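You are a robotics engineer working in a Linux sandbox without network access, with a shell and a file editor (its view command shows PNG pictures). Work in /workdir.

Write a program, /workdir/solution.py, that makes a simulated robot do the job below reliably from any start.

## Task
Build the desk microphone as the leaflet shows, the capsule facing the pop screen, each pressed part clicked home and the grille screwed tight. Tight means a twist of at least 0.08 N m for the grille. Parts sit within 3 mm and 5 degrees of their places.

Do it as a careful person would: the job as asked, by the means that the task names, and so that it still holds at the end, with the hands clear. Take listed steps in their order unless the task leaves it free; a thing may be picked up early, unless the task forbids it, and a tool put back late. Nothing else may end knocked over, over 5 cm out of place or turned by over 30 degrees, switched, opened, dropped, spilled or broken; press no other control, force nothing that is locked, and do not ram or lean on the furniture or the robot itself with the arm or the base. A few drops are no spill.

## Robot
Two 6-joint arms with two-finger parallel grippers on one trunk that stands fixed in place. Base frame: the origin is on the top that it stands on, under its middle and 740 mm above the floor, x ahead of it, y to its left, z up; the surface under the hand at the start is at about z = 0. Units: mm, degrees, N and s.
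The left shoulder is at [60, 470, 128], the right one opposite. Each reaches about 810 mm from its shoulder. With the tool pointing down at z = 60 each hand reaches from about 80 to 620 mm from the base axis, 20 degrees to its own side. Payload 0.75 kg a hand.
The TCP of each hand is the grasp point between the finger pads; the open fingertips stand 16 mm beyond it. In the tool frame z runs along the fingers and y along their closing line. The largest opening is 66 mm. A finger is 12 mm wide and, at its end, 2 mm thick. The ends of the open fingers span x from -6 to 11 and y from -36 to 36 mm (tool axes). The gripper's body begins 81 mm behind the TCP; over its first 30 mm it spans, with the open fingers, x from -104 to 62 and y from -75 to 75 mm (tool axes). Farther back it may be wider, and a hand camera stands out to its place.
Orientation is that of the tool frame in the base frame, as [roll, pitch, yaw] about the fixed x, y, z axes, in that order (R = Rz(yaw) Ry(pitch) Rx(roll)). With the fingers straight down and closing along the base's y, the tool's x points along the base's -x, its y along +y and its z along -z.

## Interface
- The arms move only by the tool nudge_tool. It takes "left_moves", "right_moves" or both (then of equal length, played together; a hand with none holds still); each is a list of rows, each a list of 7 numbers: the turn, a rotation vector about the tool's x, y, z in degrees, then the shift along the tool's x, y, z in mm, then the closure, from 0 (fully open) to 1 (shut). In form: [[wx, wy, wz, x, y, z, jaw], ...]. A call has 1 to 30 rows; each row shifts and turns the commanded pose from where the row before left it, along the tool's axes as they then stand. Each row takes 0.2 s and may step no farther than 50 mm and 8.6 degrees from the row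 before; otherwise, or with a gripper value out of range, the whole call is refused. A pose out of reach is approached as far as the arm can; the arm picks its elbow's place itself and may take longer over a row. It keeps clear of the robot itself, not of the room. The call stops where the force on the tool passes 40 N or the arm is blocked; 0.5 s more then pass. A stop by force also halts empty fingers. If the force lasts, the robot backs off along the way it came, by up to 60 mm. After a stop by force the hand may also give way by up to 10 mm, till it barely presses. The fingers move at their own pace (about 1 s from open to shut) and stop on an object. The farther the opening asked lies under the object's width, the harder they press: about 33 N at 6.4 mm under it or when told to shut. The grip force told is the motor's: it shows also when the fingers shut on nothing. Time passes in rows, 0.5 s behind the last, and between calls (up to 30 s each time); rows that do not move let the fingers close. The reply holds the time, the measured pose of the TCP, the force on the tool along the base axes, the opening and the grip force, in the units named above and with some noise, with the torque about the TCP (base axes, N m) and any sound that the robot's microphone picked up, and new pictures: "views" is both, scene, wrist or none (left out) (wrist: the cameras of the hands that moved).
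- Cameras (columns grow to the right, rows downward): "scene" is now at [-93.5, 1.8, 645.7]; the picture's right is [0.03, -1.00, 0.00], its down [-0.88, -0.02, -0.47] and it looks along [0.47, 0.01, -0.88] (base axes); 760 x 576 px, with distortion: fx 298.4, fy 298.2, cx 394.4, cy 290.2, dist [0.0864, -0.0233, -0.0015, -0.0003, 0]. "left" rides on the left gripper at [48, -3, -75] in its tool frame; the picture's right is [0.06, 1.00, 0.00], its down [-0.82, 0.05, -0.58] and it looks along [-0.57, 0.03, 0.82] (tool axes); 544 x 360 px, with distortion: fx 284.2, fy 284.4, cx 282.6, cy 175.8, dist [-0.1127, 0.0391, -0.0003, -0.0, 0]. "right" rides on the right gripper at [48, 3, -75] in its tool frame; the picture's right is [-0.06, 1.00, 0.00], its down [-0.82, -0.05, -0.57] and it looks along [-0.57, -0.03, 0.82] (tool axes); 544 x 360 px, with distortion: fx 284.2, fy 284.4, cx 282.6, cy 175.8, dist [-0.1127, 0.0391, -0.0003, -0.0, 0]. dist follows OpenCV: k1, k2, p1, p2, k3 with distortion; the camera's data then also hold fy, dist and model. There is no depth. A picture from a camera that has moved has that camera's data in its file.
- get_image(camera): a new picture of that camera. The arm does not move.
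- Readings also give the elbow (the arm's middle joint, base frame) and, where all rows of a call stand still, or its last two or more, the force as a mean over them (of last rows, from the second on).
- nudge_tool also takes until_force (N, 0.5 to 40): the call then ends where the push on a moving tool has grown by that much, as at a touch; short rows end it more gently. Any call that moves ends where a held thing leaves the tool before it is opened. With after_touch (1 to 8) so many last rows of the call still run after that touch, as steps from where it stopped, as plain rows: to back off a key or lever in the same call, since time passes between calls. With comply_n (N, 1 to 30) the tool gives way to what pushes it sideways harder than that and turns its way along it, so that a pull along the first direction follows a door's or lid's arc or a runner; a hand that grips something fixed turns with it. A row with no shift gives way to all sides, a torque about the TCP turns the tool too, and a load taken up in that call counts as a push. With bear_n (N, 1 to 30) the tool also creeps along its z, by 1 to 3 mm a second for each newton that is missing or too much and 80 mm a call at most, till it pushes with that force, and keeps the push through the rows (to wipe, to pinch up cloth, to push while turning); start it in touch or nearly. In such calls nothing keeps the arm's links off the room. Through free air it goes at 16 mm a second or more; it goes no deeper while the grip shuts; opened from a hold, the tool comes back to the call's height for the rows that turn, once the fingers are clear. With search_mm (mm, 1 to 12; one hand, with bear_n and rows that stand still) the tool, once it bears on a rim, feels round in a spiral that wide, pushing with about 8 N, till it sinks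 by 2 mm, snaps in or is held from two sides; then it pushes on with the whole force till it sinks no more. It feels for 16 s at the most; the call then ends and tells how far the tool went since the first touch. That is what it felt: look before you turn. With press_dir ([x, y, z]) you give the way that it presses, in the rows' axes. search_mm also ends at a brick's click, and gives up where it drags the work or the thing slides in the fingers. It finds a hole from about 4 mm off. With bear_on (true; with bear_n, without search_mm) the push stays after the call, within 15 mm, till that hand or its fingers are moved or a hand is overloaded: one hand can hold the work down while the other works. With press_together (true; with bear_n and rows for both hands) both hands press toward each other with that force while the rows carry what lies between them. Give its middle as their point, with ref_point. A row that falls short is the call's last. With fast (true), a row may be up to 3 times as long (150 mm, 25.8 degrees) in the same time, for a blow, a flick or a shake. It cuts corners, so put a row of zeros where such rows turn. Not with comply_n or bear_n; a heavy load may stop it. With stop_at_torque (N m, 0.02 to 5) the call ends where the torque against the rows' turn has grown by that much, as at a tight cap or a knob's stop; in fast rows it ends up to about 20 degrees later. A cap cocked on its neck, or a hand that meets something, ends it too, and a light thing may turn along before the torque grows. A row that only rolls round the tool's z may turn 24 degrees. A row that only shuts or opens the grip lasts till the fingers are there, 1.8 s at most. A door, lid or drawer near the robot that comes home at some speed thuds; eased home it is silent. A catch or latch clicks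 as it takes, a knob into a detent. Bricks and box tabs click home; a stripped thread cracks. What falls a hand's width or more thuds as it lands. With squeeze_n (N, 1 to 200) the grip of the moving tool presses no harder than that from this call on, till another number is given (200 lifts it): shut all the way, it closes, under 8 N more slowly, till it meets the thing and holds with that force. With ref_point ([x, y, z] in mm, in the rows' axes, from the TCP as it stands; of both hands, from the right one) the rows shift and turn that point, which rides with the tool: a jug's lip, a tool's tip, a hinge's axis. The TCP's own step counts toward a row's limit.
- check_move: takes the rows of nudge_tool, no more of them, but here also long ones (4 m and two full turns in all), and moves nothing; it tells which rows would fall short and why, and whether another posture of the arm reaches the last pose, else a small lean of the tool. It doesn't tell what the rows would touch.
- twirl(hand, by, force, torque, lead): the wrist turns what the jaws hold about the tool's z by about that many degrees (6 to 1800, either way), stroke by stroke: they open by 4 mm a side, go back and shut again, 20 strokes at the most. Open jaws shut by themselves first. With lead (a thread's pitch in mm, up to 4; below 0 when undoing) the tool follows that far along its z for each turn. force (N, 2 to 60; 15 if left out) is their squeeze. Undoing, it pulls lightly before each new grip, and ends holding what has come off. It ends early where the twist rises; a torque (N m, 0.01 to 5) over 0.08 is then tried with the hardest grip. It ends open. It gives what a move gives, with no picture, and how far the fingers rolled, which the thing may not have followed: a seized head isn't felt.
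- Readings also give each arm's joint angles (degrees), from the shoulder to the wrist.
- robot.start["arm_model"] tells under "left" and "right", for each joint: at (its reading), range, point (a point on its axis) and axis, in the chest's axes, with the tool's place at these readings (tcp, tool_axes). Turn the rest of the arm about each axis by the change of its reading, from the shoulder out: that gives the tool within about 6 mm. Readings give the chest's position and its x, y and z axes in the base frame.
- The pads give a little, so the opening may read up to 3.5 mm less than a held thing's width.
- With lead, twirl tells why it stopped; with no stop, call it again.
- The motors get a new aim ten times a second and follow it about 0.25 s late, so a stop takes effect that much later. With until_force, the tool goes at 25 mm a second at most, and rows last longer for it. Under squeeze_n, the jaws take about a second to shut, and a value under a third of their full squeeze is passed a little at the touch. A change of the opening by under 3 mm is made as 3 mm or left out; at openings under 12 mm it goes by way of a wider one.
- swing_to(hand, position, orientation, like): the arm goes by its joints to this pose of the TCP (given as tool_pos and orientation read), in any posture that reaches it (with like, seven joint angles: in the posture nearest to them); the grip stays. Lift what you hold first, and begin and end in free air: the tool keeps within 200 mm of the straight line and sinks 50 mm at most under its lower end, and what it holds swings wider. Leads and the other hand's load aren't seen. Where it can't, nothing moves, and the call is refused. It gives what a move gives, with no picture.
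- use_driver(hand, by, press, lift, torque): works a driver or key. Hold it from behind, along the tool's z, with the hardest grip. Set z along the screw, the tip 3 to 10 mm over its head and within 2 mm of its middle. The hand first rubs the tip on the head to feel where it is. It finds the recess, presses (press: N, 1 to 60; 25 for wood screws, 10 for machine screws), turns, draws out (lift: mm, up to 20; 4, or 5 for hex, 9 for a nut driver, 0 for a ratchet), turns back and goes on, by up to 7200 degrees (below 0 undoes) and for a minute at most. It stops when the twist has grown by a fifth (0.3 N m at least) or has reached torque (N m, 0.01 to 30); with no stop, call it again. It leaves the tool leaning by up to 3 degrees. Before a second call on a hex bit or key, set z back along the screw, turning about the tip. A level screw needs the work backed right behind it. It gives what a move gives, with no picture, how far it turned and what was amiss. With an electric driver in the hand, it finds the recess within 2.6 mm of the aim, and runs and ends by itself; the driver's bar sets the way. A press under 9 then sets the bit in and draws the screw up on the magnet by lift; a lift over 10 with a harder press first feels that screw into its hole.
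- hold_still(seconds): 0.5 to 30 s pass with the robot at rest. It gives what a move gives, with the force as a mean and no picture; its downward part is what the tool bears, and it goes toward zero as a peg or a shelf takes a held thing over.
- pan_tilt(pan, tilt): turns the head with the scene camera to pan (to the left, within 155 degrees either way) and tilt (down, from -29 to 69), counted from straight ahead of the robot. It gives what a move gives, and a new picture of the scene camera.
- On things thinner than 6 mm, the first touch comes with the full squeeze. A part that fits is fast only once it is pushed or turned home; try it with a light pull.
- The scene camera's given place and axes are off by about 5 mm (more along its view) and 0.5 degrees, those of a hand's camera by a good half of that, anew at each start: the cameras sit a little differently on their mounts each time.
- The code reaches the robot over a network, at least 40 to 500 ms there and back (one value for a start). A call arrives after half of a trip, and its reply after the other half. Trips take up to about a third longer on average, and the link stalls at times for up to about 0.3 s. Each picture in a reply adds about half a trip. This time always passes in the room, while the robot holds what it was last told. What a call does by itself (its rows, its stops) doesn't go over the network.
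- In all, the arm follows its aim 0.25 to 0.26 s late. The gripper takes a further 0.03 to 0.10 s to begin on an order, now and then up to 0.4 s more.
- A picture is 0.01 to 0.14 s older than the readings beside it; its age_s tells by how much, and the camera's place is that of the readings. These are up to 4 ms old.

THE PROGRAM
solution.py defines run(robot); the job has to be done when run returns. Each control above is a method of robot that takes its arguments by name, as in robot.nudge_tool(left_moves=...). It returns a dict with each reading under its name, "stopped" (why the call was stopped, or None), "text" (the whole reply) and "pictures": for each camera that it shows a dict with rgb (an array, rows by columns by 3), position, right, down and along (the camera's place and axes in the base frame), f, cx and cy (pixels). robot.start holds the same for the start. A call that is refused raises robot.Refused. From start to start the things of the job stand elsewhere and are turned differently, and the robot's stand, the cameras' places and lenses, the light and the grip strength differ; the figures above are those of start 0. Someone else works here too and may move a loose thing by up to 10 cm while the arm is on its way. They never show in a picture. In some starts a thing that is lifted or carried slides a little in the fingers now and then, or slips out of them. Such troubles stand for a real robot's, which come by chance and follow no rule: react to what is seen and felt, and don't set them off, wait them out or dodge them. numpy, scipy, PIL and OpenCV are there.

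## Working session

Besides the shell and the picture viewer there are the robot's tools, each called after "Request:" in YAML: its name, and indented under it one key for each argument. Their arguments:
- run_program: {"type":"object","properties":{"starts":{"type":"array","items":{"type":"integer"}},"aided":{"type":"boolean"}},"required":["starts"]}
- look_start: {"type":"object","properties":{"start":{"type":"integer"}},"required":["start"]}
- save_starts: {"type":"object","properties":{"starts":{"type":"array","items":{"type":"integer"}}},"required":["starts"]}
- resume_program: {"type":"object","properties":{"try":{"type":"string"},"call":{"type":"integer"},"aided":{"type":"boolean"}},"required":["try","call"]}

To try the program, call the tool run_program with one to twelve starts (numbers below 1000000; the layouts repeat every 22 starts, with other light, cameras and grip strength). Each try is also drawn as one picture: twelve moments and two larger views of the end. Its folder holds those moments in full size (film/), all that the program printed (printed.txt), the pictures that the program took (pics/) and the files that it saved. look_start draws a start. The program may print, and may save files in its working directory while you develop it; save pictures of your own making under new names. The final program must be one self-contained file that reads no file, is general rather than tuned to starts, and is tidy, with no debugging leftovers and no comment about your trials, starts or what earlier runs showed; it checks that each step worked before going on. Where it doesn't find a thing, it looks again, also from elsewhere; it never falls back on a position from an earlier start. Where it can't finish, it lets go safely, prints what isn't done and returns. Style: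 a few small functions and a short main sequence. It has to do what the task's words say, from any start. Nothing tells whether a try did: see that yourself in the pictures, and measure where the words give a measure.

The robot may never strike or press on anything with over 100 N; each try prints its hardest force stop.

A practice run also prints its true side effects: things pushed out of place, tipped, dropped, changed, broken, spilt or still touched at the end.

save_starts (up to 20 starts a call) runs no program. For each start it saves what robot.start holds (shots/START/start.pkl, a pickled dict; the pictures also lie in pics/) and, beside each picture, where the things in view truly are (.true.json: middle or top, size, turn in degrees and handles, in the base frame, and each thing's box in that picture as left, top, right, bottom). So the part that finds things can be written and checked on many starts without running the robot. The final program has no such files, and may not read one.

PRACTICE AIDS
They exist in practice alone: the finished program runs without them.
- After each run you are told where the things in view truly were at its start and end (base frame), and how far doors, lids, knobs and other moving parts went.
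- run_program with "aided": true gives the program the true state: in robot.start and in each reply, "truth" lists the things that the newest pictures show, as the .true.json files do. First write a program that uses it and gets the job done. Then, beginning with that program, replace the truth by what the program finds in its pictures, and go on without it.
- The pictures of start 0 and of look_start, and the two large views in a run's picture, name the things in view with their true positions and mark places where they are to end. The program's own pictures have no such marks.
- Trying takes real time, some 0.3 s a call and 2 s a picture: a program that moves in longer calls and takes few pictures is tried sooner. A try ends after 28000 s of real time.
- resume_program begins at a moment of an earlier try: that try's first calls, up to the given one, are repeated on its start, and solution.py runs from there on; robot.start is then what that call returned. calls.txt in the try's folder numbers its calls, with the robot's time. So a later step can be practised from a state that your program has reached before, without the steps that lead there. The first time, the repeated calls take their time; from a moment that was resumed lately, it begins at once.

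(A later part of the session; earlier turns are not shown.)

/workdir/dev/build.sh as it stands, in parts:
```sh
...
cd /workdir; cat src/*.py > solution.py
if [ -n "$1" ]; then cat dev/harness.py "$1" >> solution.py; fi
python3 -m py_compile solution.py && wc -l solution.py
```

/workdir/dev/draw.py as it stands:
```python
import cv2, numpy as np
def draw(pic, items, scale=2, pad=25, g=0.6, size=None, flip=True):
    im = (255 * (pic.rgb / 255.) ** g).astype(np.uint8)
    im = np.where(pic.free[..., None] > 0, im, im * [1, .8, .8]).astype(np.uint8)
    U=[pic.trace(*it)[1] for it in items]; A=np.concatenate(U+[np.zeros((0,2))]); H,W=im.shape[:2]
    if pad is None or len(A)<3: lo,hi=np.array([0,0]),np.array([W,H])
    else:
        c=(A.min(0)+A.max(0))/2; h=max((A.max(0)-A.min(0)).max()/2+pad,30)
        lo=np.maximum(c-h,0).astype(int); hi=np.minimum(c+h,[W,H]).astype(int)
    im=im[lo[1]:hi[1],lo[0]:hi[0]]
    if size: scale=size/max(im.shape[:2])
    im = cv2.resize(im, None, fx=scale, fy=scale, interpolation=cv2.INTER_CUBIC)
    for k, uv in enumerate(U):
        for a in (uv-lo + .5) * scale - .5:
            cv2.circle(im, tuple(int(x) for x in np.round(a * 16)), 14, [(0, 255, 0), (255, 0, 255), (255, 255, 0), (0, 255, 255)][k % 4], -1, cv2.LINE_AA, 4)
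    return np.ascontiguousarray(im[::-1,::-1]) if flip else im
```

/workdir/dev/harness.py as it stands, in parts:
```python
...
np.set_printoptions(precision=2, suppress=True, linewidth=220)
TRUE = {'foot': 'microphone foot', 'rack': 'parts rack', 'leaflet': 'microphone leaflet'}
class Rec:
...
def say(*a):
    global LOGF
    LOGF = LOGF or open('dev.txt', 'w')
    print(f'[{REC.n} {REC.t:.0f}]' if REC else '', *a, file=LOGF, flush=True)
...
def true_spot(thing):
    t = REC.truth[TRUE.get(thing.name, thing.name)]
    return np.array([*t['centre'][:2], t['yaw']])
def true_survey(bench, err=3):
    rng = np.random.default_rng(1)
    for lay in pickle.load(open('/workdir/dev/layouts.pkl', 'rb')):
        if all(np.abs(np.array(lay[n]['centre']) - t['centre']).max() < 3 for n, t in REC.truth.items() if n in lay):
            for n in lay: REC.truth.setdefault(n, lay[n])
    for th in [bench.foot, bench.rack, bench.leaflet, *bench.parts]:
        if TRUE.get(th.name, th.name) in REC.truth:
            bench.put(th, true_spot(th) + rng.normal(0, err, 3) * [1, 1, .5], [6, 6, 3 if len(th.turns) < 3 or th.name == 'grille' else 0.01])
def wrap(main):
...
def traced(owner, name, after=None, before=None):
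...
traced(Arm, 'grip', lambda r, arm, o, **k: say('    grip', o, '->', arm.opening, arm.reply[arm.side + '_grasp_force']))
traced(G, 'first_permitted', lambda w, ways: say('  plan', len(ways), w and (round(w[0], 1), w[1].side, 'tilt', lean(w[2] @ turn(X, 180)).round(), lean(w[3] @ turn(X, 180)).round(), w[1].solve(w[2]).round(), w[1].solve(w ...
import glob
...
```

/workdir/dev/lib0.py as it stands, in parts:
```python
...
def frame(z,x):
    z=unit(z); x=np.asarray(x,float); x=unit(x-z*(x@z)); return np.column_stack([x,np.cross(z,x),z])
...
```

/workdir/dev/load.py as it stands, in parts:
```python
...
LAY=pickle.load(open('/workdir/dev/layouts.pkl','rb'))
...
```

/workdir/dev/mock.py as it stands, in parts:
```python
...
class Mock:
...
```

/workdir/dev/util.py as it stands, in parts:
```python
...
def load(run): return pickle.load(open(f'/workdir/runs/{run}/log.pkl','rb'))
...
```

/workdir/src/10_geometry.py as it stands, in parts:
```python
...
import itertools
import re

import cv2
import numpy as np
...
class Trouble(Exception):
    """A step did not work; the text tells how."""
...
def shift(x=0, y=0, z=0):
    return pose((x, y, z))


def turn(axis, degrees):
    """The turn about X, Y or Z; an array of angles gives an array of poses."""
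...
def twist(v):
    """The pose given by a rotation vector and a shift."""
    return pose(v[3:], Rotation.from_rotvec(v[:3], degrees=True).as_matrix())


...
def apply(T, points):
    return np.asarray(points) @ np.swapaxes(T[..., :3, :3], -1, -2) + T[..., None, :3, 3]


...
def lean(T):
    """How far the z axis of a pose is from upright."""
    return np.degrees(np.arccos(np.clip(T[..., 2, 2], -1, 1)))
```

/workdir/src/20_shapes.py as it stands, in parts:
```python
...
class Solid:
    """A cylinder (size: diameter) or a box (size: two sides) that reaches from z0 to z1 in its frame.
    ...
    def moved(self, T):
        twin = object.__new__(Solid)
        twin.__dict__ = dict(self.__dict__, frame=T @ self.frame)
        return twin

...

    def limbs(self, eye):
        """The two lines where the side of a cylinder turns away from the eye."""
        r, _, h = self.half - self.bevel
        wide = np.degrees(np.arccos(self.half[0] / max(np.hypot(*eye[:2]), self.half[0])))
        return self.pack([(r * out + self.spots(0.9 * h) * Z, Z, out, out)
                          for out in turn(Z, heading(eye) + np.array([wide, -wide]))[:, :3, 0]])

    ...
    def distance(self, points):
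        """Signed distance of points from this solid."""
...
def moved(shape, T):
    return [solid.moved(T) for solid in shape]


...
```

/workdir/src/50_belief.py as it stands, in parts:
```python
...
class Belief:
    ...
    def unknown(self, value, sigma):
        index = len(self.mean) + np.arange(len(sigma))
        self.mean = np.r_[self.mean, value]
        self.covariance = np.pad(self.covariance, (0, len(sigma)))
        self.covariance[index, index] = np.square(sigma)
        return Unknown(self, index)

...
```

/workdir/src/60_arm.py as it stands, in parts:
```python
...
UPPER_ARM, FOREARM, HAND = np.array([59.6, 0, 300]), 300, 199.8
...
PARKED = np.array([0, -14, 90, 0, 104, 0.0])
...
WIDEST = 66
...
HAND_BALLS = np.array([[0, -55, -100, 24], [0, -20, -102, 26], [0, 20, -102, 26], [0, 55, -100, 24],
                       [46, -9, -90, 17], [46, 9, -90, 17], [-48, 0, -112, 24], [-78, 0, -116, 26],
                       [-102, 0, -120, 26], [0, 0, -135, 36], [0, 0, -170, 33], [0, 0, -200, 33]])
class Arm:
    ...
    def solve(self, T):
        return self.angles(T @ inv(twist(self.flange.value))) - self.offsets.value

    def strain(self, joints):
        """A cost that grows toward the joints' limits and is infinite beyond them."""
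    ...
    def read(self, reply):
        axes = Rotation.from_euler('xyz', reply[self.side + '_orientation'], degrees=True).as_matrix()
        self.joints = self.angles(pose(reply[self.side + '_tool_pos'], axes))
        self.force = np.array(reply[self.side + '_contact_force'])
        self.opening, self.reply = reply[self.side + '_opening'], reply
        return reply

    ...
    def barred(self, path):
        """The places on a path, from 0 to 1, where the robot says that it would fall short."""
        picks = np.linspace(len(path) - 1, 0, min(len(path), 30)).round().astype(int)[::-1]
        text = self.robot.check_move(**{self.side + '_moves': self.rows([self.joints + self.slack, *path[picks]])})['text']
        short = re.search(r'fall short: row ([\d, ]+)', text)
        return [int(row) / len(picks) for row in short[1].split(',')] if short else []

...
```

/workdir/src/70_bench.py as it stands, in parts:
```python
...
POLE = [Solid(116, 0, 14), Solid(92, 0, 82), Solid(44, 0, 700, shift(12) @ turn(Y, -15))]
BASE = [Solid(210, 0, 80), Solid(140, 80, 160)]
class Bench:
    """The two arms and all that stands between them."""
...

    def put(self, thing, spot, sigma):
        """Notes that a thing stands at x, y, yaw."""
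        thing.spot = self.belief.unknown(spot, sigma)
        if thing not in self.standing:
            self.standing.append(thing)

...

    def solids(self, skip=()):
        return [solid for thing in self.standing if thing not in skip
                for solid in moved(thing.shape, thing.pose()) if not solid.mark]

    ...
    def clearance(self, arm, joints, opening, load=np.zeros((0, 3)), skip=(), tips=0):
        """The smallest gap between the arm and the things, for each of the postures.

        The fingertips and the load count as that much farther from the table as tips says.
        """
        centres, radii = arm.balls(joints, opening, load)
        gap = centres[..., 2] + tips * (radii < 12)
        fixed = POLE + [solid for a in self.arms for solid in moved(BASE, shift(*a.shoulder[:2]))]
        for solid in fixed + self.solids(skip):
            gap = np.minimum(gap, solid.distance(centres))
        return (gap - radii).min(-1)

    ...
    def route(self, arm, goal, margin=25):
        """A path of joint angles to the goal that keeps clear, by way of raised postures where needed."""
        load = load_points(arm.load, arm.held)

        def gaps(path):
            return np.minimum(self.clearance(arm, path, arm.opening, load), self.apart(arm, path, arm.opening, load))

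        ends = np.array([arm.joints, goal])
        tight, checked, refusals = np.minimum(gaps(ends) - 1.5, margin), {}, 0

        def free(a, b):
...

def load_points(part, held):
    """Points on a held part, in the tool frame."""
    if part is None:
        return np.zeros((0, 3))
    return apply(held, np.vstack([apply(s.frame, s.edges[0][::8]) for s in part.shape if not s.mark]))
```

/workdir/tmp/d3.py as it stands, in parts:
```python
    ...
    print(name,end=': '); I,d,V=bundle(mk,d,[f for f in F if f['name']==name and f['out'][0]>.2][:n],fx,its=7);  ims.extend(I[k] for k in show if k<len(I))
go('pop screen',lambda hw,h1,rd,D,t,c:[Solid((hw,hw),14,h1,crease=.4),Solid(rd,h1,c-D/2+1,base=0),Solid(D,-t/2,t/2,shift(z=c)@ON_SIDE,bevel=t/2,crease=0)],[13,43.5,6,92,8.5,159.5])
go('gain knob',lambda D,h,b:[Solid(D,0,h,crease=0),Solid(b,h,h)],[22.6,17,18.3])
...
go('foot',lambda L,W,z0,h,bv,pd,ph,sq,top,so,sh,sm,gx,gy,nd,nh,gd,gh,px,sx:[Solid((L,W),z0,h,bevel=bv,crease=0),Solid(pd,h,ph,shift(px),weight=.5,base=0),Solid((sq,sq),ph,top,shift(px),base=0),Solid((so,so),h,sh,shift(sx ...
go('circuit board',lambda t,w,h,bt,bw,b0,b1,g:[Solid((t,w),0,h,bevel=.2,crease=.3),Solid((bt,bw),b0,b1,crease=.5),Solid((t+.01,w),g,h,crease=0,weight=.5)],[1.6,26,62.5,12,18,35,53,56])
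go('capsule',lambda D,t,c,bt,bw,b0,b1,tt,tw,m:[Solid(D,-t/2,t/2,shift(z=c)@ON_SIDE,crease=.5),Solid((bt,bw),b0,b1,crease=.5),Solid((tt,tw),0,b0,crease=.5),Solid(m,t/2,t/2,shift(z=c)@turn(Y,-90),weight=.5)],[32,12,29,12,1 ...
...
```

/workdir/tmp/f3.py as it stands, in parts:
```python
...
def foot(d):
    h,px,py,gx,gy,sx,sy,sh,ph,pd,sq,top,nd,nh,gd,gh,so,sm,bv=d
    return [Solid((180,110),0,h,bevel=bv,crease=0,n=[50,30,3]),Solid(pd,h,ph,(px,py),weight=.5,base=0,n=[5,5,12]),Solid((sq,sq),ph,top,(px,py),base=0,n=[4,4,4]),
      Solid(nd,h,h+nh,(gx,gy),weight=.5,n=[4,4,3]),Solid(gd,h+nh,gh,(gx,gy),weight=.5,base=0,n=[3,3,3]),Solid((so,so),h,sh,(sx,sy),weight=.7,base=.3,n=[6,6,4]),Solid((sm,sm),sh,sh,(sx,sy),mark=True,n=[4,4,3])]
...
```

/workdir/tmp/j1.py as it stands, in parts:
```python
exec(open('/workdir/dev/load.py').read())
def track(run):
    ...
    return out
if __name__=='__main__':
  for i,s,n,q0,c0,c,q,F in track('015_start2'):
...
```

View /workdir/tmp/a.png

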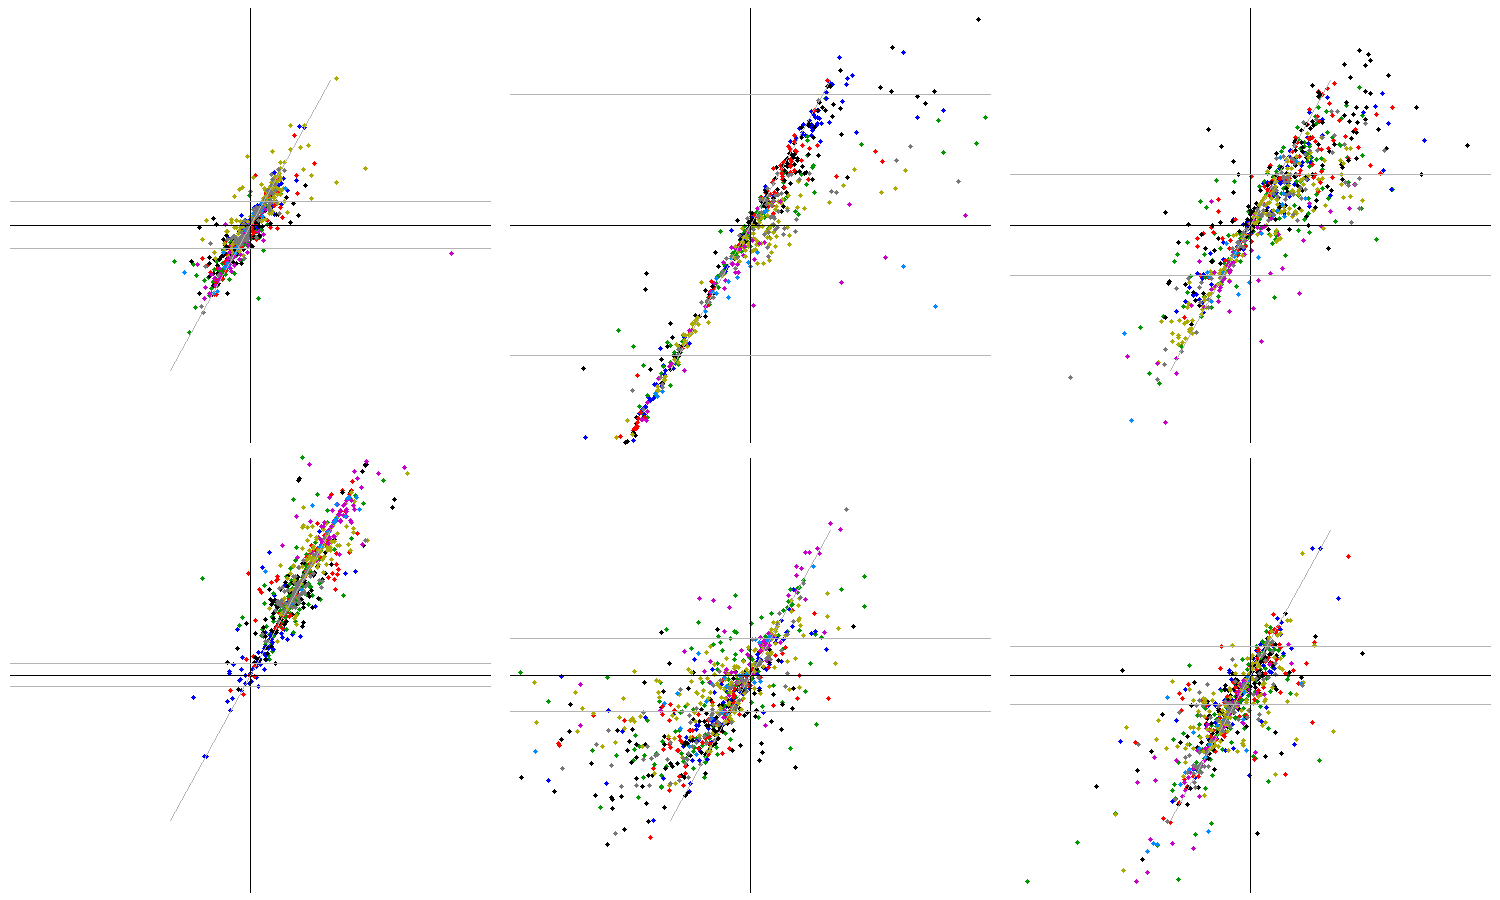

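```bash
cd /workdir; cat > src/40_parts.py <<'E'
# ---------------------------------------------------------------- the things of the job

PAD = np.array([3.0, 0, 9])  # the middle of the finger pads in the tool frame
ANY_TURN = np.arange(0, 360, 15)
HALF_TURN = np.array([0, 180])
ANY_SIDE = range(0, 180, 15)
UPRIGHT, SLANTED, FLAT = (0, 15, -15, 30, -30), (45, -45, 55, -55), (70, -70, 90, -90)
POST, SHAFT, SOCKET = shift(35, 0), shift(-12, -32), shift(-60, 0)


def pinches(lowest, width, tilts=UPRIGHT, sides=(0,), frame=np.eye(4), cost=0):
    """Grasps across a part's axis whose fingertips stay above lowest: (tool pose, width, cost)."""
    return [(frame @ shift(z=lowest + 7 * np.cos(np.radians(t)) + 6.5 * abs(np.sin(np.radians(t))))
             @ turn(Z, side) @ turn(Y, 180 + t) @ shift(*-PAD), width, cost + (t ** 2 - min(np.square(tilts))) / 800)
            for side in sides for t in tilts]


def overturned(height):
    return shift(z=height) @ turn(X, 180)


@dataclass(eq=False)
class Thing:
    """Something on the bench. Its frame has z up, as it stands in the finished microphone."""
    name: str
    shape: list
    turns: np.ndarray  # the turns about z that leave it the same
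    tips: tuple = (0,)  # by how much it can be tipped over and rest on the table, the usual way first
    seat: np.ndarray = None  # its pose on the foot
    depth: float = 0  # how far it slides onto its seat
    above: float = 0  # how much higher it has to pass on its way there
    clicks: bool = False
    grasps: list = ()  # for putting it in place
    spare: list = ()  # for turning it over
    squeeze: float = 200
    rest: np.ndarray = None  # its pose relative to its spot
    spot: object = None  # x, y, yaw, and how far it is raised and leans

    def pose(self):
        x, y, yaw, z, *leaning = self.spot.value
        return shift(x, y, z) @ turn(Z, yaw) @ twist([*leaning, 0, 0, 0, 0]) @ self.rest

    def points(self):
        return np.vstack([apply(solid.frame, solid.corners()) for solid in self.shape])

    def resting(self, tip):
        """Its pose on the table, tipped over by so much, with its middle over the origin."""
        points = apply(turn(Y, tip), self.points())
        return shift(-(points[:, 0].min() + points[:, 0].max()) / 2, 0, -points[:, 2].min() * (tip != 0)) @ turn(Y, tip)


def make_foot():
    return Thing('foot', [
        Solid((180.3, 110.3), 2.2, 19, bevel=5, crease=0), Solid(12, 19, 59.7, POST, weight=0.5, base=0),
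        Solid((8.1, 8.1), 59.7, 73.7, POST, base=0), Solid(10.9, 19, 20.3, SHAFT, weight=0.5),
        Solid(5.9, 20.3, 29, SHAFT, weight=0.5, base=0), Solid((18.1, 18.1), 19, 33.6, SOCKET, weight=0.7, base=0.3),
        Solid((9.2, 9.2), 33.6, 33.6, SOCKET)], np.array([0]))


def make_rack():
    return Thing('rack', [Solid((150, 60), 0, 20)], HALF_TURN)


def make_leaflet():
    return Thing('leaflet', [Solid((420, 8), 0, 297, shift(0, -96) @ turn(X, -27))], np.array([0]))


def make_parts():
    """The parts in the order of the leaflet."""
    disc = shift(z=28.8) @ turn(Y, 90)
    return [
        Thing('gain knob', [Solid(22.5, 0, 17.4, crease=0), Solid(18.3, 17.4, 17.4)], ANY_TURN, (0, 90, 180),
              SHAFT @ shift(z=20.2), depth=9, clicks=True, grasps=pinches(3, 23),
              spare=pinches(1.5, 23, SLANTED + FLAT) + pinches(1.5, 23, SLANTED, frame=overturned(17.4))),
        Thing('stem tube', [Solid(22, 0, 29.6, bore=13.1)], ANY_TURN, (0, 90), POST @ shift(z=18), depth=56,
              grasps=pinches(10, 22), spare=pinches(9, 22, SLANTED + FLAT)),
        Thing('rubber damper', [Solid(38, 0, 12.2, bore=13.1)], ANY_TURN, (0, 90), POST @ shift(z=47.3), depth=26.7,
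              grasps=pinches(1.5, 38), spare=pinches(1.5, 38, SLANTED + FLAT), squeeze=11),
        Thing('bottom cup', [Solid(49.9, 0, 7.8), Solid(43, 7.8, 24.5, base=0.3), Solid(39.9, 26, 26),
                             Solid((2.3, 27), 24.7, 24.7, weight=1.5)], HALF_TURN, (0, 101, 180),
              POST @ shift(z=60), depth=14, clicks=True, grasps=pinches(10, 43, sides=ANY_SIDE),
              spare=pinches(9.5, 43, SLANTED + FLAT, ANY_SIDE) + pinches(12, 50, SLANTED, ANY_SIDE, overturned(26))),
        Thing('circuit board', [Solid((1.6, 26), 0, 63, bevel=0.2, crease=0.3), Solid((11.7, 17.7), 36, 54, crease=0.5)],
              HALF_TURN, (88,), POST @ shift(z=78), depth=8, clicks=True,
              grasps=pinches(39, 12, sides=(90,)) + pinches(38, 26, UPRIGHT + SLANTED + FLAT[:2], cost=3)),
        Thing('brass band', [Solid(53.1, 0, 10.3, bore=44)], ANY_TURN, (0, 90), POST @ shift(z=68), depth=18, above=56,
              grasps=pinches(1.5, 53), spare=pinches(1.5, 53, SLANTED + FLAT)),
        Thing('body sleeve', [Solid(49.9, 0, 63.5, bore=43.9)], ANY_TURN, (0, 90), POST @ shift(z=78), depth=8, above=56,
              grasps=pinches(38, 50), spare=pinches(26, 50, SLANTED + FLAT)),
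        Thing('capsule deck', [Solid(43, 0, 6.5, weight=0.3), Solid(50.3, 6.5, 16), Solid(41.7, 16, 23.3, base=0.3),
                               Solid((4.8, 13), 23, 23, weight=1.5)], HALF_TURN, (0, 90, 180),
              POST @ shift(z=135), depth=7, clicks=True, grasps=pinches(7, 50, sides=ANY_SIDE),
              spare=pinches(4, 50, SLANTED + FLAT, ANY_SIDE) + pinches(4, 50, SLANTED, ANY_SIDE, overturned(23.3))),
        Thing('capsule', [Solid(31.8, -6.1, 6.1, disc, crease=0.5), Solid((11.9, 17.9), 7.1, 13.8, crease=0.5),
                          Solid((4.2, 12), 0, 7.1, crease=0.5), Solid(24.6, 6.1, 6.1, disc, weight=0.5),
                          Solid(24.6, 6.1, 6.1, disc @ turn(Y, 180), weight=0.5)], HALF_TURN, (90,),
              POST @ shift(z=151.3), depth=7, clicks=True,
              grasps=[(shift(z=28.8) @ turn(Y, 180 + t) @ shift(-4, 0, -12), 32, 0) for t in (45, -45, 60, -60, 75, -75)]),
        Thing('grille', [Solid(50, -14, 0, turn(X, 180), bore=42), Solid(49, 1, 65, bevel=14.5, crease=0, base=0)],
              ANY_TURN, (90, 0), POST @ shift(z=151), depth=8, above=40,
              grasps=pinches(24, 49, UPRIGHT + SLANTED + FLAT)),
        Thing('pop screen', [Solid((8, 8), 0, 14), Solid((13.8, 13.8), 14, 43.6, crease=0.4),
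                             Solid(6.9, 43.6, 114, base=0),
                             Solid(92.5, -4.5, 4.5, shift(z=159.4) @ turn(Y, 90), bevel=4.5, crease=0)], HALF_TURN, (91,),
              SOCKET @ shift(z=19.6), depth=14, clicks=True,
              grasps=pinches(26, 14, SLANTED + FLAT, (0, 90)) + pinches(47, 7, SLANTED + FLAT, ANY_SIDE, cost=2))]


E
cat > src/80_plans.py <<'E'
# ---------------------------------------------------------------- choosing grasps

BACK_OFF = 45  # how far behind a grasp the hand stops to look
SPARE = 16  # how much wider than a part the fingers open
HOVER = 18  # how far above everything a part is brought over its seat


def holds(bench, part, T, grasps, lift=25, support=None):
    """The ways to hold a part at T, coming from behind and going up by lift: {(arm, grasp): [(cost, tool), ...]}."""
    found = {}
    for arm, g in itertools.product(bench.arms, grasps):
        grasp, width, _ = [*part.grasps, *part.spare][g]
        if own_room(part, grasp, width) > 6:
            for tool in T @ turn(Z, part.turns) @ grasp:
                if tool[2, 2] < 0.1 and np.linalg.norm(tool[:3, 3] - HAND * tool[:3, 2] - arm.shoulder) < 610:
                    found.setdefault((arm, width), []).append((g, tool))
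    ways = {}
    for (arm, width), options in found.items():
        tools, opening = np.array([tool for _, tool in options]), min(width + SPARE, WIDEST)
        joints = arm.solve(np.array([tools, tools @ shift(z=-BACK_OFF), shift(z=lift) @ tools]))
        cost = arm.strain(joints).max(0) + np.where(np.ptp(joints, axis=0).max(-1) < 40, 0, np.inf)
        which = np.isfinite(cost)
        touch = bench.clearance(arm, joints[:, which], opening, skip=[part]).min(0)
        room = bench.clearance(arm, joints[:, which], opening, skip=[part, support], tips=20).min(0)
        cost[which] += np.where(touch > -0.5, 8 * np.maximum(1 - room / 18, 0) ** 2, np.inf)
        for k in np.argsort(cost)[:np.isfinite(cost).sum()]:
            ways.setdefault((arm, options[k][0]), []).append((cost[k], tools[k]))
    return ways


def own_room(part, grasp, width):
    """The gap between a part and the body of the hand that holds it."""
    return min((solid.distance(apply(grasp, HAND_BALLS[:, :3])) - HAND_BALLS[:, 3]).min() for solid in part.shape)


@dataclass
class Carry:
    cost: float
    arm: Arm
    start: np.ndarray  # the tool's pose at the pick
    goal: np.ndarray  # and where it lets go
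    width: float
    tip: float = None  # how the part is to rest on the table; None: it goes to its seat


def carries(part, starts, goals, tip=None):
    """The ways for one hand to get from the starts to the goals, the easiest first."""
    found = []
    for arm, g in starts.keys() & goals.keys():
        _, width, cost = [*part.grasps, *part.spare][g]
        for (a, start), (b, goal) in itertools.product(starts[arm, g][:4], goals[arm, g][:3]):
            swing = abs(arm.solve(start) - arm.solve(goal)).max() / 200
            found.append(Carry(cost * (tip is None) + a + b + swing, arm, start, goal, width, tip))
    return sorted(found, key=lambda carry: carry.cost)


def permitted(arm, tool):
    """Whether the robot lets the hand come to this pose, and a little beyond, without meeting its own body."""
    around = arm.solve(np.array([shift(x, y) @ tool for x, y in ((4, 0), (0, 4), (-4, 0), (0, -4))]))
    above = around[0] * [1, 0, 0, 1, 1, 1] + PARKED * [0, 1, 1, 0, 0, 0]
    path = np.vstack([np.linspace(arm.joints, above, 8)[1:], np.linspace(above, around[0], 6)[1:], around])
    return max(arm.barred(path), default=0) < 0.8


def first_permitted(ways):
    known = {}
    for way in ways[:60]:
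        for tool in (way.start, way.goal):
            if (way.arm, tool.tobytes()) not in known:
                known[way.arm, tool.tobytes()] = permitted(way.arm, tool)
            if not known[way.arm, tool.tobytes()]:
                break
        else:
            return way
    return None


def free_places(bench, part, tip):
    """Poses on the table, well clear of all else, where a part could be laid: the handiest first."""
    rest, solids = part.resting(tip), bench.fixed() + bench.solids([part])
    yaws = (0,) if tip in (0, 180) else range(0, 360, 30)
    spots = np.array(list(itertools.product(range(60, 361, 20), range(-320, 321, 20), [15])))
    room = np.min([solid.distance(spots) for solid in solids], 0)
    merit, places = np.minimum(room, 90) - np.linalg.norm(spots - [220, 0, 0], axis=1) / 8, []
    while len(places) < 8 * len(yaws) and merit.max() > -np.inf:
        spot = spots[merit.argmax()]
        merit[np.linalg.norm(spots - spot, axis=1) < 70] = -np.inf
        places += [shift(*spot[:2]) @ turn(Z, yaw) @ rest for yaw in yaws]
    return [T for T in places if min(solid.distance(apply(T, part.points())).min() for solid in solids) > 15]


def plan(bench, part):
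    """The next carry: straight to the seat, else to a place on the table from which the seat is easier to reach."""
    seating, every = range(len(part.grasps)), range(len(part.grasps) + len(part.spare))
    starts = holds(bench, part, part.pose(), every, support=bench.rack)
    seats = holds(bench, part, bench.foot.pose() @ part.seat, seating, part.depth + part.above + HOVER, bench.foot)
    lying = lean(part.pose()) > 30 and bool(part.spare)
    best = None if lying else first_permitted(carries(part, starts, seats))
    if best and best.cost < 9:
        return best
    relays = []
    for tip in sorted(part.tips):
        for T in free_places(bench, part, tip):
            there = holds(bench, part, T, {g for _, g in [*starts, *seats]})
            onward = carries(part, there, seats) if tip == 0 or not part.spare else []
            for way in carries(part, starts, there, tip)[:4]:
                way.cost += onward[0].cost + 4 if onward else 40 + tip
                relays.append(way)
        if relays and min(way.cost for way in relays) < 40:
            break
    best = first_permitted(sorted(relays + [best] * bool(best), key=lambda way: way.cost))
    if best is None:
        raise Trouble(f'no hand can take the {part.name} where it lies')
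    return best


E
python3 - <<'E'
def sub(f,a,b):
    s=open(f).read(); assert a in s,(f,a); open(f,'w').write(s.replace(a,b))
sub('src/10_geometry.py',"import re\n","import re\nfrom dataclasses import dataclass\n")
sub('src/20_shapes.py',"    def limbs(self, eye):",'''    def corners(self):
        """Points that span the solid, in its frame."""
        if self.round:
            return np.vstack([turn(Z, np.arange(0, 360, 30))[:, :3, :3] @ (self.half * [1, 0, up]) for up in (1, -1)])
        return self.half * np.array(list(itertools.product((1, -1), repeat=3)))

    def limbs(self, eye):''')
sub('src/70_bench.py','''    def put(self, thing, spot, sigma):
        """Notes that a thing stands at x, y, yaw."""
        thing.spot = self.belief.unknown(spot, sigma)
''','''    def put(self, thing, rest, spot, sigma):
        """Notes that a thing stands at a spot: x, y, yaw and, unless it lies flat on the table, lift and lean."""
        thing.rest, thing.spot = rest, self.belief.unknown([*spot, 0, 0, 0][:6], [*sigma, 0, 0, 0][:6])
''')
sub('src/70_bench.py','''        fixed = POLE + [solid for a in self.arms for solid in moved(BASE, shift(*a.shoulder[:2]))]
        for solid in fixed + self.solids(skip):''','''        for solid in self.fixed() + self.solids(skip):''')
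sub('src/70_bench.py','''    def solids(self, skip=()):''','''    def fixed(self):
        return POLE + [solid for arm in self.arms for solid in moved(BASE, shift(*arm.shoulder[:2]))]

    def solids(self, skip=()):''')
s=open('src/70_bench.py').read(); s=s[:s.index('def load_points')].rstrip()+'\n\n\n'
s=s.replace("load = load_points(arm.load, arm.held)","load = apply(arm.held, arm.load.points()) if arm.load else np.zeros((0, 3))"); open('src/70_bench.py','w').write(s)
sub('dev/harness.py',"bench.put(th, true_spot(th) + rng","bench.put(th, usual(th), true_spot(th) + rng")
sub('dev/harness.py',"def true_survey(","def usual(th): return shift(z=6.2) if th.name in ('circuit board', 'pop screen') else th.resting(th.tips[0])\ndef true_survey(")
sub('dev/harness.py',"""traced(G, 'first_permitted', lambda w, ways: say('  plan', len(ways), w and (round(w[0], 1), w[1].side, 'tilt', lean(w[2] @ turn(X, 180)).round(), lean(w[3] @ turn(X, 180)).round(), w[1].solve(w[2]).round(), w[1].solve(w[3]).round())))""",
"""def show(w): return f'{w.cost:.1f} {w.arm.side} w{w.width} tip {w.tip} tilt {lean(w.start @ turn(X, 180)):.0f} {lean(w.goal @ turn(X, 180)):.0f} {w.arm.solve(w.start).round()} {w.arm.solve(w.goal).round()} to {w.goal[:3, 3].round()}'
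traced(G, 'plan', lambda w, b, p: say('  plan', show(w)))""")
E
cat > tmp/p3.py <<'E'
exec(open('/workdir/dev/load.py').read())
import time
TRUE = {'foot': 'microphone foot', 'rack': 'parts rack', 'leaflet': 'microphone leaflet'}
def usual(th): return shift(z=6.2) if th.name in ('circuit board', 'pop screen') else th.resting(th.tips[0])
def show(w): return f'{w.cost:.1f} {w.arm.side[0]} w{w.width} tip {w.tip} tilt {lean(w.start @ turn(X, 180)):.0f} {lean(w.goal @ turn(X, 180)):.0f}'
def setup(i):
    b=Bench(Mock(i))
    for th in [b.foot,b.rack,b.leaflet,*b.parts]:
        t=LAY[i].get(TRUE.get(th.name,th.name))
        if t: b.put(th,usual(th),[*t['centre'][:2],t['yaw']],[1,1,1])
    return b
if __name__=='__main__':
  for i in range(22):
    b=setup(i); out=[]
    for p in b.parts:
        t=time.time()
        try: w=plan(b,p); s=show(w)
        except Trouble as e: s='NONE'; w=None
        if w is None or w.cost>5 or w.tip is not None or p.name=='pop screen': out.append(f'{p.name.split()[-1]}: {s} ({time.time()-t:.0f}s)')
        b.standing.remove(p); b.foot.shape+=moved(p.shape,p.seat)
    print(i,' | '.join(out),flush=True)
E
python3 tmp/p3.py
```

```text
0 grille: 7.5 r w49 tip 90 tilt 15 15 (12s) | screen: 1.4 r w14 tip None tilt 45 45 (0s)
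1 screen: 1.4 r w14 tip None tilt 45 45 (0s)
2 grille: 7.5 r w49 tip 90 tilt 15 30 (11s) | screen: 5.8 r w7 tip None tilt 45 45 (0s)
3 screen: 9.2 r w7 tip None tilt 70 70 (2s)
4 capsule: 5.6 r w32 tip 90 tilt 15 15 (1s) | screen: 20.6 r w7 tip None tilt 70 70 (2s)
5 capsule: 9.9 r w32 tip None tilt 15 75 (1s) | grille: 8.1 r w49 tip None tilt 25 70 (0s) | screen: 9.3 r w7 tip None tilt 70 70 (2s)
6 grille: 7.5 l w49 tip None tilt 45 55 (0s) | screen: 0.7 l w14 tip None tilt 45 45 (0s)
7 capsule: NONE (1s) | grille: 12.3 l w49 tip None tilt 36 70 (2s) | screen: 3.7 r w7 tip None tilt 45 45 (0s)
8 capsule: 6.5 r w32 tip 90 tilt 15 15 (1s) | grille: 7.6 r w49 tip 90 tilt 0 0 (10s) | screen: 5.4 l w14 tip None tilt 45 45 (0s)
9 capsule: 9.8 r w32 tip 90 tilt 15 15 (1s) | screen: 10.4 r w7 tip None tilt 70 70 (2s)
10 screen: 6.9 l w7 tip None tilt 45 45 (0s)
11 capsule: 12.3 r w32 tip None tilt 15 75 (1s) | screen: 9.6 r w7 tip None tilt 70 70 (2s)
12 screen: 6.1 r w7 tip None tilt 55 55 (0s)
13 grille: 5.7 r w49 tip None tilt 52 45 (0s) | screen: 18.7 r w7 tip None tilt 70 70 (2s)
14 grille: 6.4 r w49 tip None tilt 52 45 (0s) | screen: 14.2 r w7 tip None tilt 70 70 (2s)
15 screen: 8.8 r w7 tip None tilt 70 70 (0s)
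16 capsule: NONE (1s) | grille: 7.4 r w49 tip 90 tilt 15 15 (10s) | screen: 8.5 r w7 tip None tilt 70 70 (0s)
17 capsule: 6.0 r w32 tip None tilt 15 75 (0s) | grille: 7.9 r w49 tip None tilt 45 55 (0s) | screen: 3.6 r w14 tip None tilt 45 45 (0s)
18 capsule: NONE (1s) | grille: 7.4 r w49 tip None tilt 47 45 (0s) | screen: 8.7 r w7 tip None tilt 70 70 (0s)
19 screen: 3.3 r w7 tip None tilt 45 45 (0s)
20 screen: 2.3 r w14 tip None tilt 45 45 (0s)
21 capsule: 5.8 l w32 tip None tilt 30 60 (0s) | screen: 3.5 r w7 tip None tilt 45 45 (0s)
```

```bash
cd /workdir; python3 - <<'E'
def sub(f,a,b):
    s=open(f).read(); assert a in s,(f,a); open(f,'w').write(s.replace(a,b))
sub('src/80_plans.py',"""    lying = lean(part.pose()) > 30 and bool(part.spare)
    best = None if lying else first_permitted(carries(part, starts, seats))
""","""    best = first_permitted(carries(part, starts, seats)) if part.turn_shows(lean(part.pose())) else None
""")
sub('src/80_plans.py',"if tip == 0 or not part.spare else []","if part.turn_shows(tip) else []")
sub('src/40_parts.py',"""    def resting(self, tip):""",'''    def turn_shows(self, tip):
        """Whether its turn about its own axis is known well enough when it is tipped over by so much."""
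        return tip < 30 or 0 not in self.tips or len(self.turns) > 2

    def resting(self, tip):''')
sub('src/40_parts.py',"""              grasps=[(shift(z=28.8) @ turn(Y, 180 + t) @ shift(-4, 0, -12), 32, 0) for t in (45, -45, 60, -60, 75, -75)]),""",
"""              grasps=rim_pinches((45, 60, 75)), spare=rim_pinches((75, 90, 105, 120), (0, 25, -25, 50, -50))),""")
sub('src/40_parts.py',"def overturned(",'''def rim_pinches(tilts, rolls=(0,)):
    """Grasps across the capsule's disc, which lies flat at first."""
    return [(shift(z=28.8) @ turn(X, roll) @ turn(Y, 180 + way * t) @ shift(-4, 0, -12), 32, 0)
            for t in tilts for roll in rolls for way in (1, -1)]


def overturned(''')
E
cat > tmp/p4.py <<'E'
__name__='x'
exec(open('/workdir/tmp/p3.py').read())
def detail(b,p,w):
    o=[]
    for T,sup in((w.start,b.rack),(w.goal,b.foot)):
        q=w.arm.solve(np.array([T,T@shift(z=-45)])); op=min(w.width+16,66)
        o.append(f"q{q[0].round()} st {w.arm.strain(q).max():.1f} touch {b.clearance(w.arm,q,op,skip=[p]).min():.0f} room {b.clearance(w.arm,q,op,skip=[p,sup],tips=20).min():.0f} cam{'up' if T[2,0]>0 else 'dn'}")
    return ' ; '.join(o)
for i in range(22):
    b=setup(i)
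    for p in b.parts:
        if p.name in sys.argv[1:]:
            try: w=plan(b,p); print(i,show(w),detail(b,p,w))
            except Trouble as e: print(i,'NONE')
        b.standing.remove(p); b.foot.shape+=moved(p.shape,p.seat)
E
python3 tmp/p4.py 'pop screen'; python3 tmp/p4.py capsule
```

```text
0 1.4 r w14 tip None tilt 45 45 q[ 55.  29.  96. -20.  96. -23.] st 0.2 touch 15 room 33 camup ; q[ 50.  24. 102.  56.  55.  72.] st 0.8 touch 17 room 26 camup
1 1.4 r w14 tip None tilt 45 45 q[ 44.  22. 110. -15.  92. -16.] st 0.1 touch 15 room 33 camup ; q[ 90.  19. 111. -66.  35. -82.] st 1.0 touch 17 room 31 camup
2 5.8 r w7 tip None tilt 45 45 q[  5.   8. 126.  24.  86.  24.] st 0.1 touch 36 room 54 camup ; q[ 89.  50.  50. -38. 105. -59.] st 3.3 touch 36 room 46 camup
3 9.2 r w7 tip None tilt 70 70 q[   6.   20.  128.   35.   96. -161.] st 2.2 touch 34 room 38 camdn ; q[  53.   43.   78.   65.   92. -125.] st 1.2 touch 24 room 24 camdn
4 20.6 r w7 tip None tilt 70 70 q[ 68.  21. 127. -22. 100. 168.] st 3.7 touch 18 room 38 camdn ; q[110.  61.  43. -69.  91. 105.] st 3.3 touch 3 room 3 camdn
5 9.3 r w7 tip None tilt 70 70 q[   5.   28.  113.   33.  103. -158.] st 2.0 touch 34 room 38 camdn ; q[  60.   40.   85.   73.   79. -124.] st 1.5 touch 11 room 52 camdn
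6 0.7 l w14 tip None tilt 45 45 q[100.  13. 124.  13.  87.  12.] st 0.0 touch 15 room 26 camup ; q[47. 27. 98. 38. 84. 46.] st 0.4 touch 17 room 46 camup
7 3.7 r w7 tip None tilt 45 45 q[ 48.  22. 104.  -8.  99.  -9.] st 0.3 touch 36 room 54 camup ; q[ 94.   3. 129. -69.  34. -77.] st 1.1 touch 36 room 62 camup
8 5.4 l w14 tip None tilt 45 45 q[ 84.  48.  62.  28.  30. 142.] st 0.7 touch 15 room 16 camup ; q[112.  21. 107. -38.  81. -44.] st 0.3 touch 6 room 6 camup
9 10.4 r w7 tip None tilt 70 70 q[   1.   17.  133.   29.   96. -165.] st 3.1 touch 34 room 38 camdn ; q[  57.   43.   78.   71.   83. -121.] st 1.4 touch 28 room 42 camdn
10 6.9 l w7 tip None tilt 45 45 q[  86.   47.   58.  -23.   33. -148.] st 0.7 touch 26 room 26 camup ; q[ 53. -15. 150.  81.  17.  82.] st 3.1 touch 36 room 38 camup
11 9.6 r w7 tip None tilt 70 70 q[   4.   31.  106.   32.  107. -157.] st 2.5 touch 34 room 38 camdn ; q[  54.   41.   83.   67.   88. -126.] st 1.3 touch 11 room 40 camdn
12 6.1 r w7 tip None tilt 55 55 q[ 53.  29.  98.   1. 108.   1.] st 1.7 touch 25 room 25 camup ; q[55. 47. 62. 57. 79. 75.] st 0.8 touch 23 room 23 camup
13 18.7 r w7 tip None tilt 70 70 q[ 94.  12. 145. -73.  76. 156.] st 2.2 touch 34 room 38 camdn ; q[  96.   20.  123. -128.   43.  150.] st 3.9 touch 1 room 1 camdn
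14 14.2 r w7 tip None tilt 70 70 q[  27.   31.  105.   29.  108. -159.] st 3.0 touch 34 room 38 camdn ; q[  73.   19.  126.  139.   40. -156.] st 5.0 touch 28 room 44 camdn
15 8.8 r w7 tip None tilt 70 70 q[  10.   27.  114.   36.  102. -157.] st 1.6 touch 34 room 38 camdn ; q[  53.   47.   71.   71.   83. -117.] st 1.4 touch 11 room 52 camdn
16 8.5 r w7 tip None tilt 70 70 q[   5.   22.  124.   47.   93. -154.] st 1.3 touch 34 room 38 camdn ; q[  56.   48.   69.   69.   88. -118.] st 1.3 touch 11 room 52 camdn
17 3.6 r w14 tip None tilt 45 45 q[ 16.  12. 126.  53.  62.  49.] st 0.6 touch 15 room 33 camup ; q[ 60.   7. 129.  84.  20.  75.] st 2.7 touch 17 room 46 camup
18 8.7 r w7 tip None tilt 70 70 q[   9.   19.  131.   50.   89. -155.] st 1.5 touch 34 room 38 camdn ; q[  57.   44.   78.   69.   86. -122.] st 1.3 touch 11 room 52 camdn
19 3.3 r w7 tip None tilt 45 45 q[ 73.   3. 133. -15.  87. -14.] st 0.0 touch 33 room 33 camup ; q[ 89.  44.  62. -36. 101. -54.] st 0.9 touch 22 room 22 camup
20 2.3 r w14 tip None tilt 45 45 q[  7.   4. 137.  53.  61.  45.] st 0.6 touch 15 room 33 camup ; q[ 47.   6. 131.  78.  29.  70.] st 1.4 touch 17 room 26 camup
21 3.5 r w7 tip None tilt 45 45 q[ 74.   9. 125.  -8.  91.  -8.] st 0.0 touch 36 room 36 camup ; q[ 64.  -1. 135.  69.  37.  73.] st 1.1 touch 36 room 47 camup
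0 2.0 r w32 tip None tilt 30 60 q[107.  13. 124. -38.  53. -58.] st 0.4 touch 1 room 21 camup ; q[ 58.  20.  90.  66.  60. -97.] st 1.1 touch 17 room 103 camdn
1 2.9 r w32 tip None tilt 30 60 q[ 76.   3. 139.  55.  25.  88.] st 1.1 touch 1 room 18 camup ; q[ 84.  18.  93. -68.  38.  86.] st 1.1 touch 17 room 105 camdn
2 2.6 r w32 tip None tilt 15 75 q[ 72.   8. 126. -18.  53. 122.] st 0.4 touch 1 room 16 camdn ; q[ 38.   9. 119.  85.  71.  55.] st 1.6 touch 18 room 55 camup
3 1.8 r w32 tip None tilt 45 45 q[120.  30. 102. -35.  81. 143.] st 0.8 touch 1 room 20 camdn ; q[ 67. -17. 128.  25.  28. 145.] st 0.8 touch 17 room 29 camup
4 5.6 r w32 tip 90 tilt 15 15 q[ 87.  -1. 139.  10.  56.  26.] st 0.0 touch 2 room 22 camup ; q[82. 26. 97. -2. 72. -7.] st 0.0 touch 2 room 22 camup
5 8.2 r w32 tip 90 tilt 15 15 q[ 92.  11. 122.  20.  43. -77.] st 0.2 touch 1 room 21 camdn ; q[ 58.  21. 105.  10.  41. -34.] st 0.1 touch 1 room 21 camdn
6 1.7 l w32 tip None tilt 30 60 q[  4.   9. 130.  13.  69.  17.] st 0.0 touch 1 room 21 camup ; q[  54.   14.   98.   54.   96. -121.] st 1.0 touch 17 room 136 camdn
7 6.3 r w32 tip 90 tilt 15 15 q[ 99. -10. 149. -12.  53. -33.] st 0.1 touch 2 room 22 camup ; q[ 76.  12. 120.  10.  61.  30.] st 0.0 touch 2 room 22 camup
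8 5.7 r w32 tip 90 tilt 15 15 q[60. 31. 87.  4. 76. 14.] st 0.0 touch 2 room 22 camup ; q[ 69.  17. 112. -17.  57. -61.] st 0.2 touch 2 room 22 camup
9 6.6 r w32 tip 90 tilt 0 0 q[ 40.  16. 112.  -0.  52.  49.] st 0.1 touch 2 room 22 camdn ; q[62. 31. 86.  0. 63. -3.] st 0.0 touch 2 room 22 camdn
10 3.4 r w32 tip None tilt 45 45 q[  34.   19.  122.   56.   59. -133.] st 1.1 touch 1 room 21 camdn ; q[ 71.  13.  92.  21.  32. 151.] st 0.7 touch 17 room 63 camup
11 6.5 r w32 tip 90 tilt 15 15 q[ 53.  21. 105.  -6.  40.  21.] st 0.0 touch 1 room 21 camdn ; q[ 68. -10. 148.  -7.  27.  19.] st 0.2 touch 1 room 21 camdn
12 1.9 l w32 tip None tilt 30 60 q[ 74.  47.  61. -32.  64.  82.] st 0.4 touch 1 room 21 camdn ; q[ 55.  24.  84.  53. 101.  61.] st 1.0 touch 18 room 111 camup
13 1.9 r w32 tip None tilt 15 75 q[ 45.  22. 103.  16.  46. -61.] st 0.1 touch 1 room 20 camdn ; q[48. 32. 82. 71. 95. 64.] st 1.1 touch 18 room 47 camup
14 2.1 r w32 tip None tilt 30 60 q[ 54.  34.  88. -21.  81. -38.] st 0.1 touch 1 room 21 camup ; q[ 93.  34.  66. -59.  91. 103.] st 1.0 touch 15 room 15 camdn
15 2.0 r w32 tip None tilt 45 45 q[101.  22. 118. -45.  68. 139.] st 0.9 touch 1 room 21 camdn ; q[ 65.  -5. 115.  30.  30. 139.] st 0.7 touch 17 room 66 camup
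16 6.5 r w32 tip 90 tilt 0 0 q[101.   7. 125.  -0.  48.  54.] st 0.1 touch 2 room 22 camdn ; q[ 92.   6. 126.   0.  47. -38.] st 0.0 touch 2 room 22 camdn
17 6.0 r w32 tip None tilt 15 75 q[ 82. -22. 159.  22.  39. -82.] st 0.6 touch 1 room 11 camdn ; q[ 63.   8. 120. 129.  32.  39.] st 3.5 touch 18 room 56 camup
18 8.1 r w32 tip 90 tilt 15 15 q[ 21. -13. 152.   7.  56.  18.] st 0.0 touch 2 room 15 camup ; q[ 68.  40.  71. -15.  74. -67.] st 0.2 touch 2 room 22 camup
19 2.0 r w32 tip None tilt 15 75 q[ 77.  14. 117.   8.  63.  23.] st 0.0 touch 2 room 22 camup ; q[ 88.  28.  88. -75.  86. 115.] st 1.5 touch 17 room 32 camdn
20 3.9 r w32 tip None tilt 15 75 q[102. -19. 156. -16.  31.  47.] st 0.3 touch 1 room 21 camdn ; q[ 52.   6. 123. 115.  41.  47.] st 2.8 touch 15 room 15 camup
21 5.8 l w32 tip None tilt 30 60 q[ 63.  57.  42.  30.  81. -93.] st 1.4 touch 1 room 21 camdn ; q[ 76.  -4. 124.  84.  16.  86.] st 3.6 touch 18 room 96 camup
```

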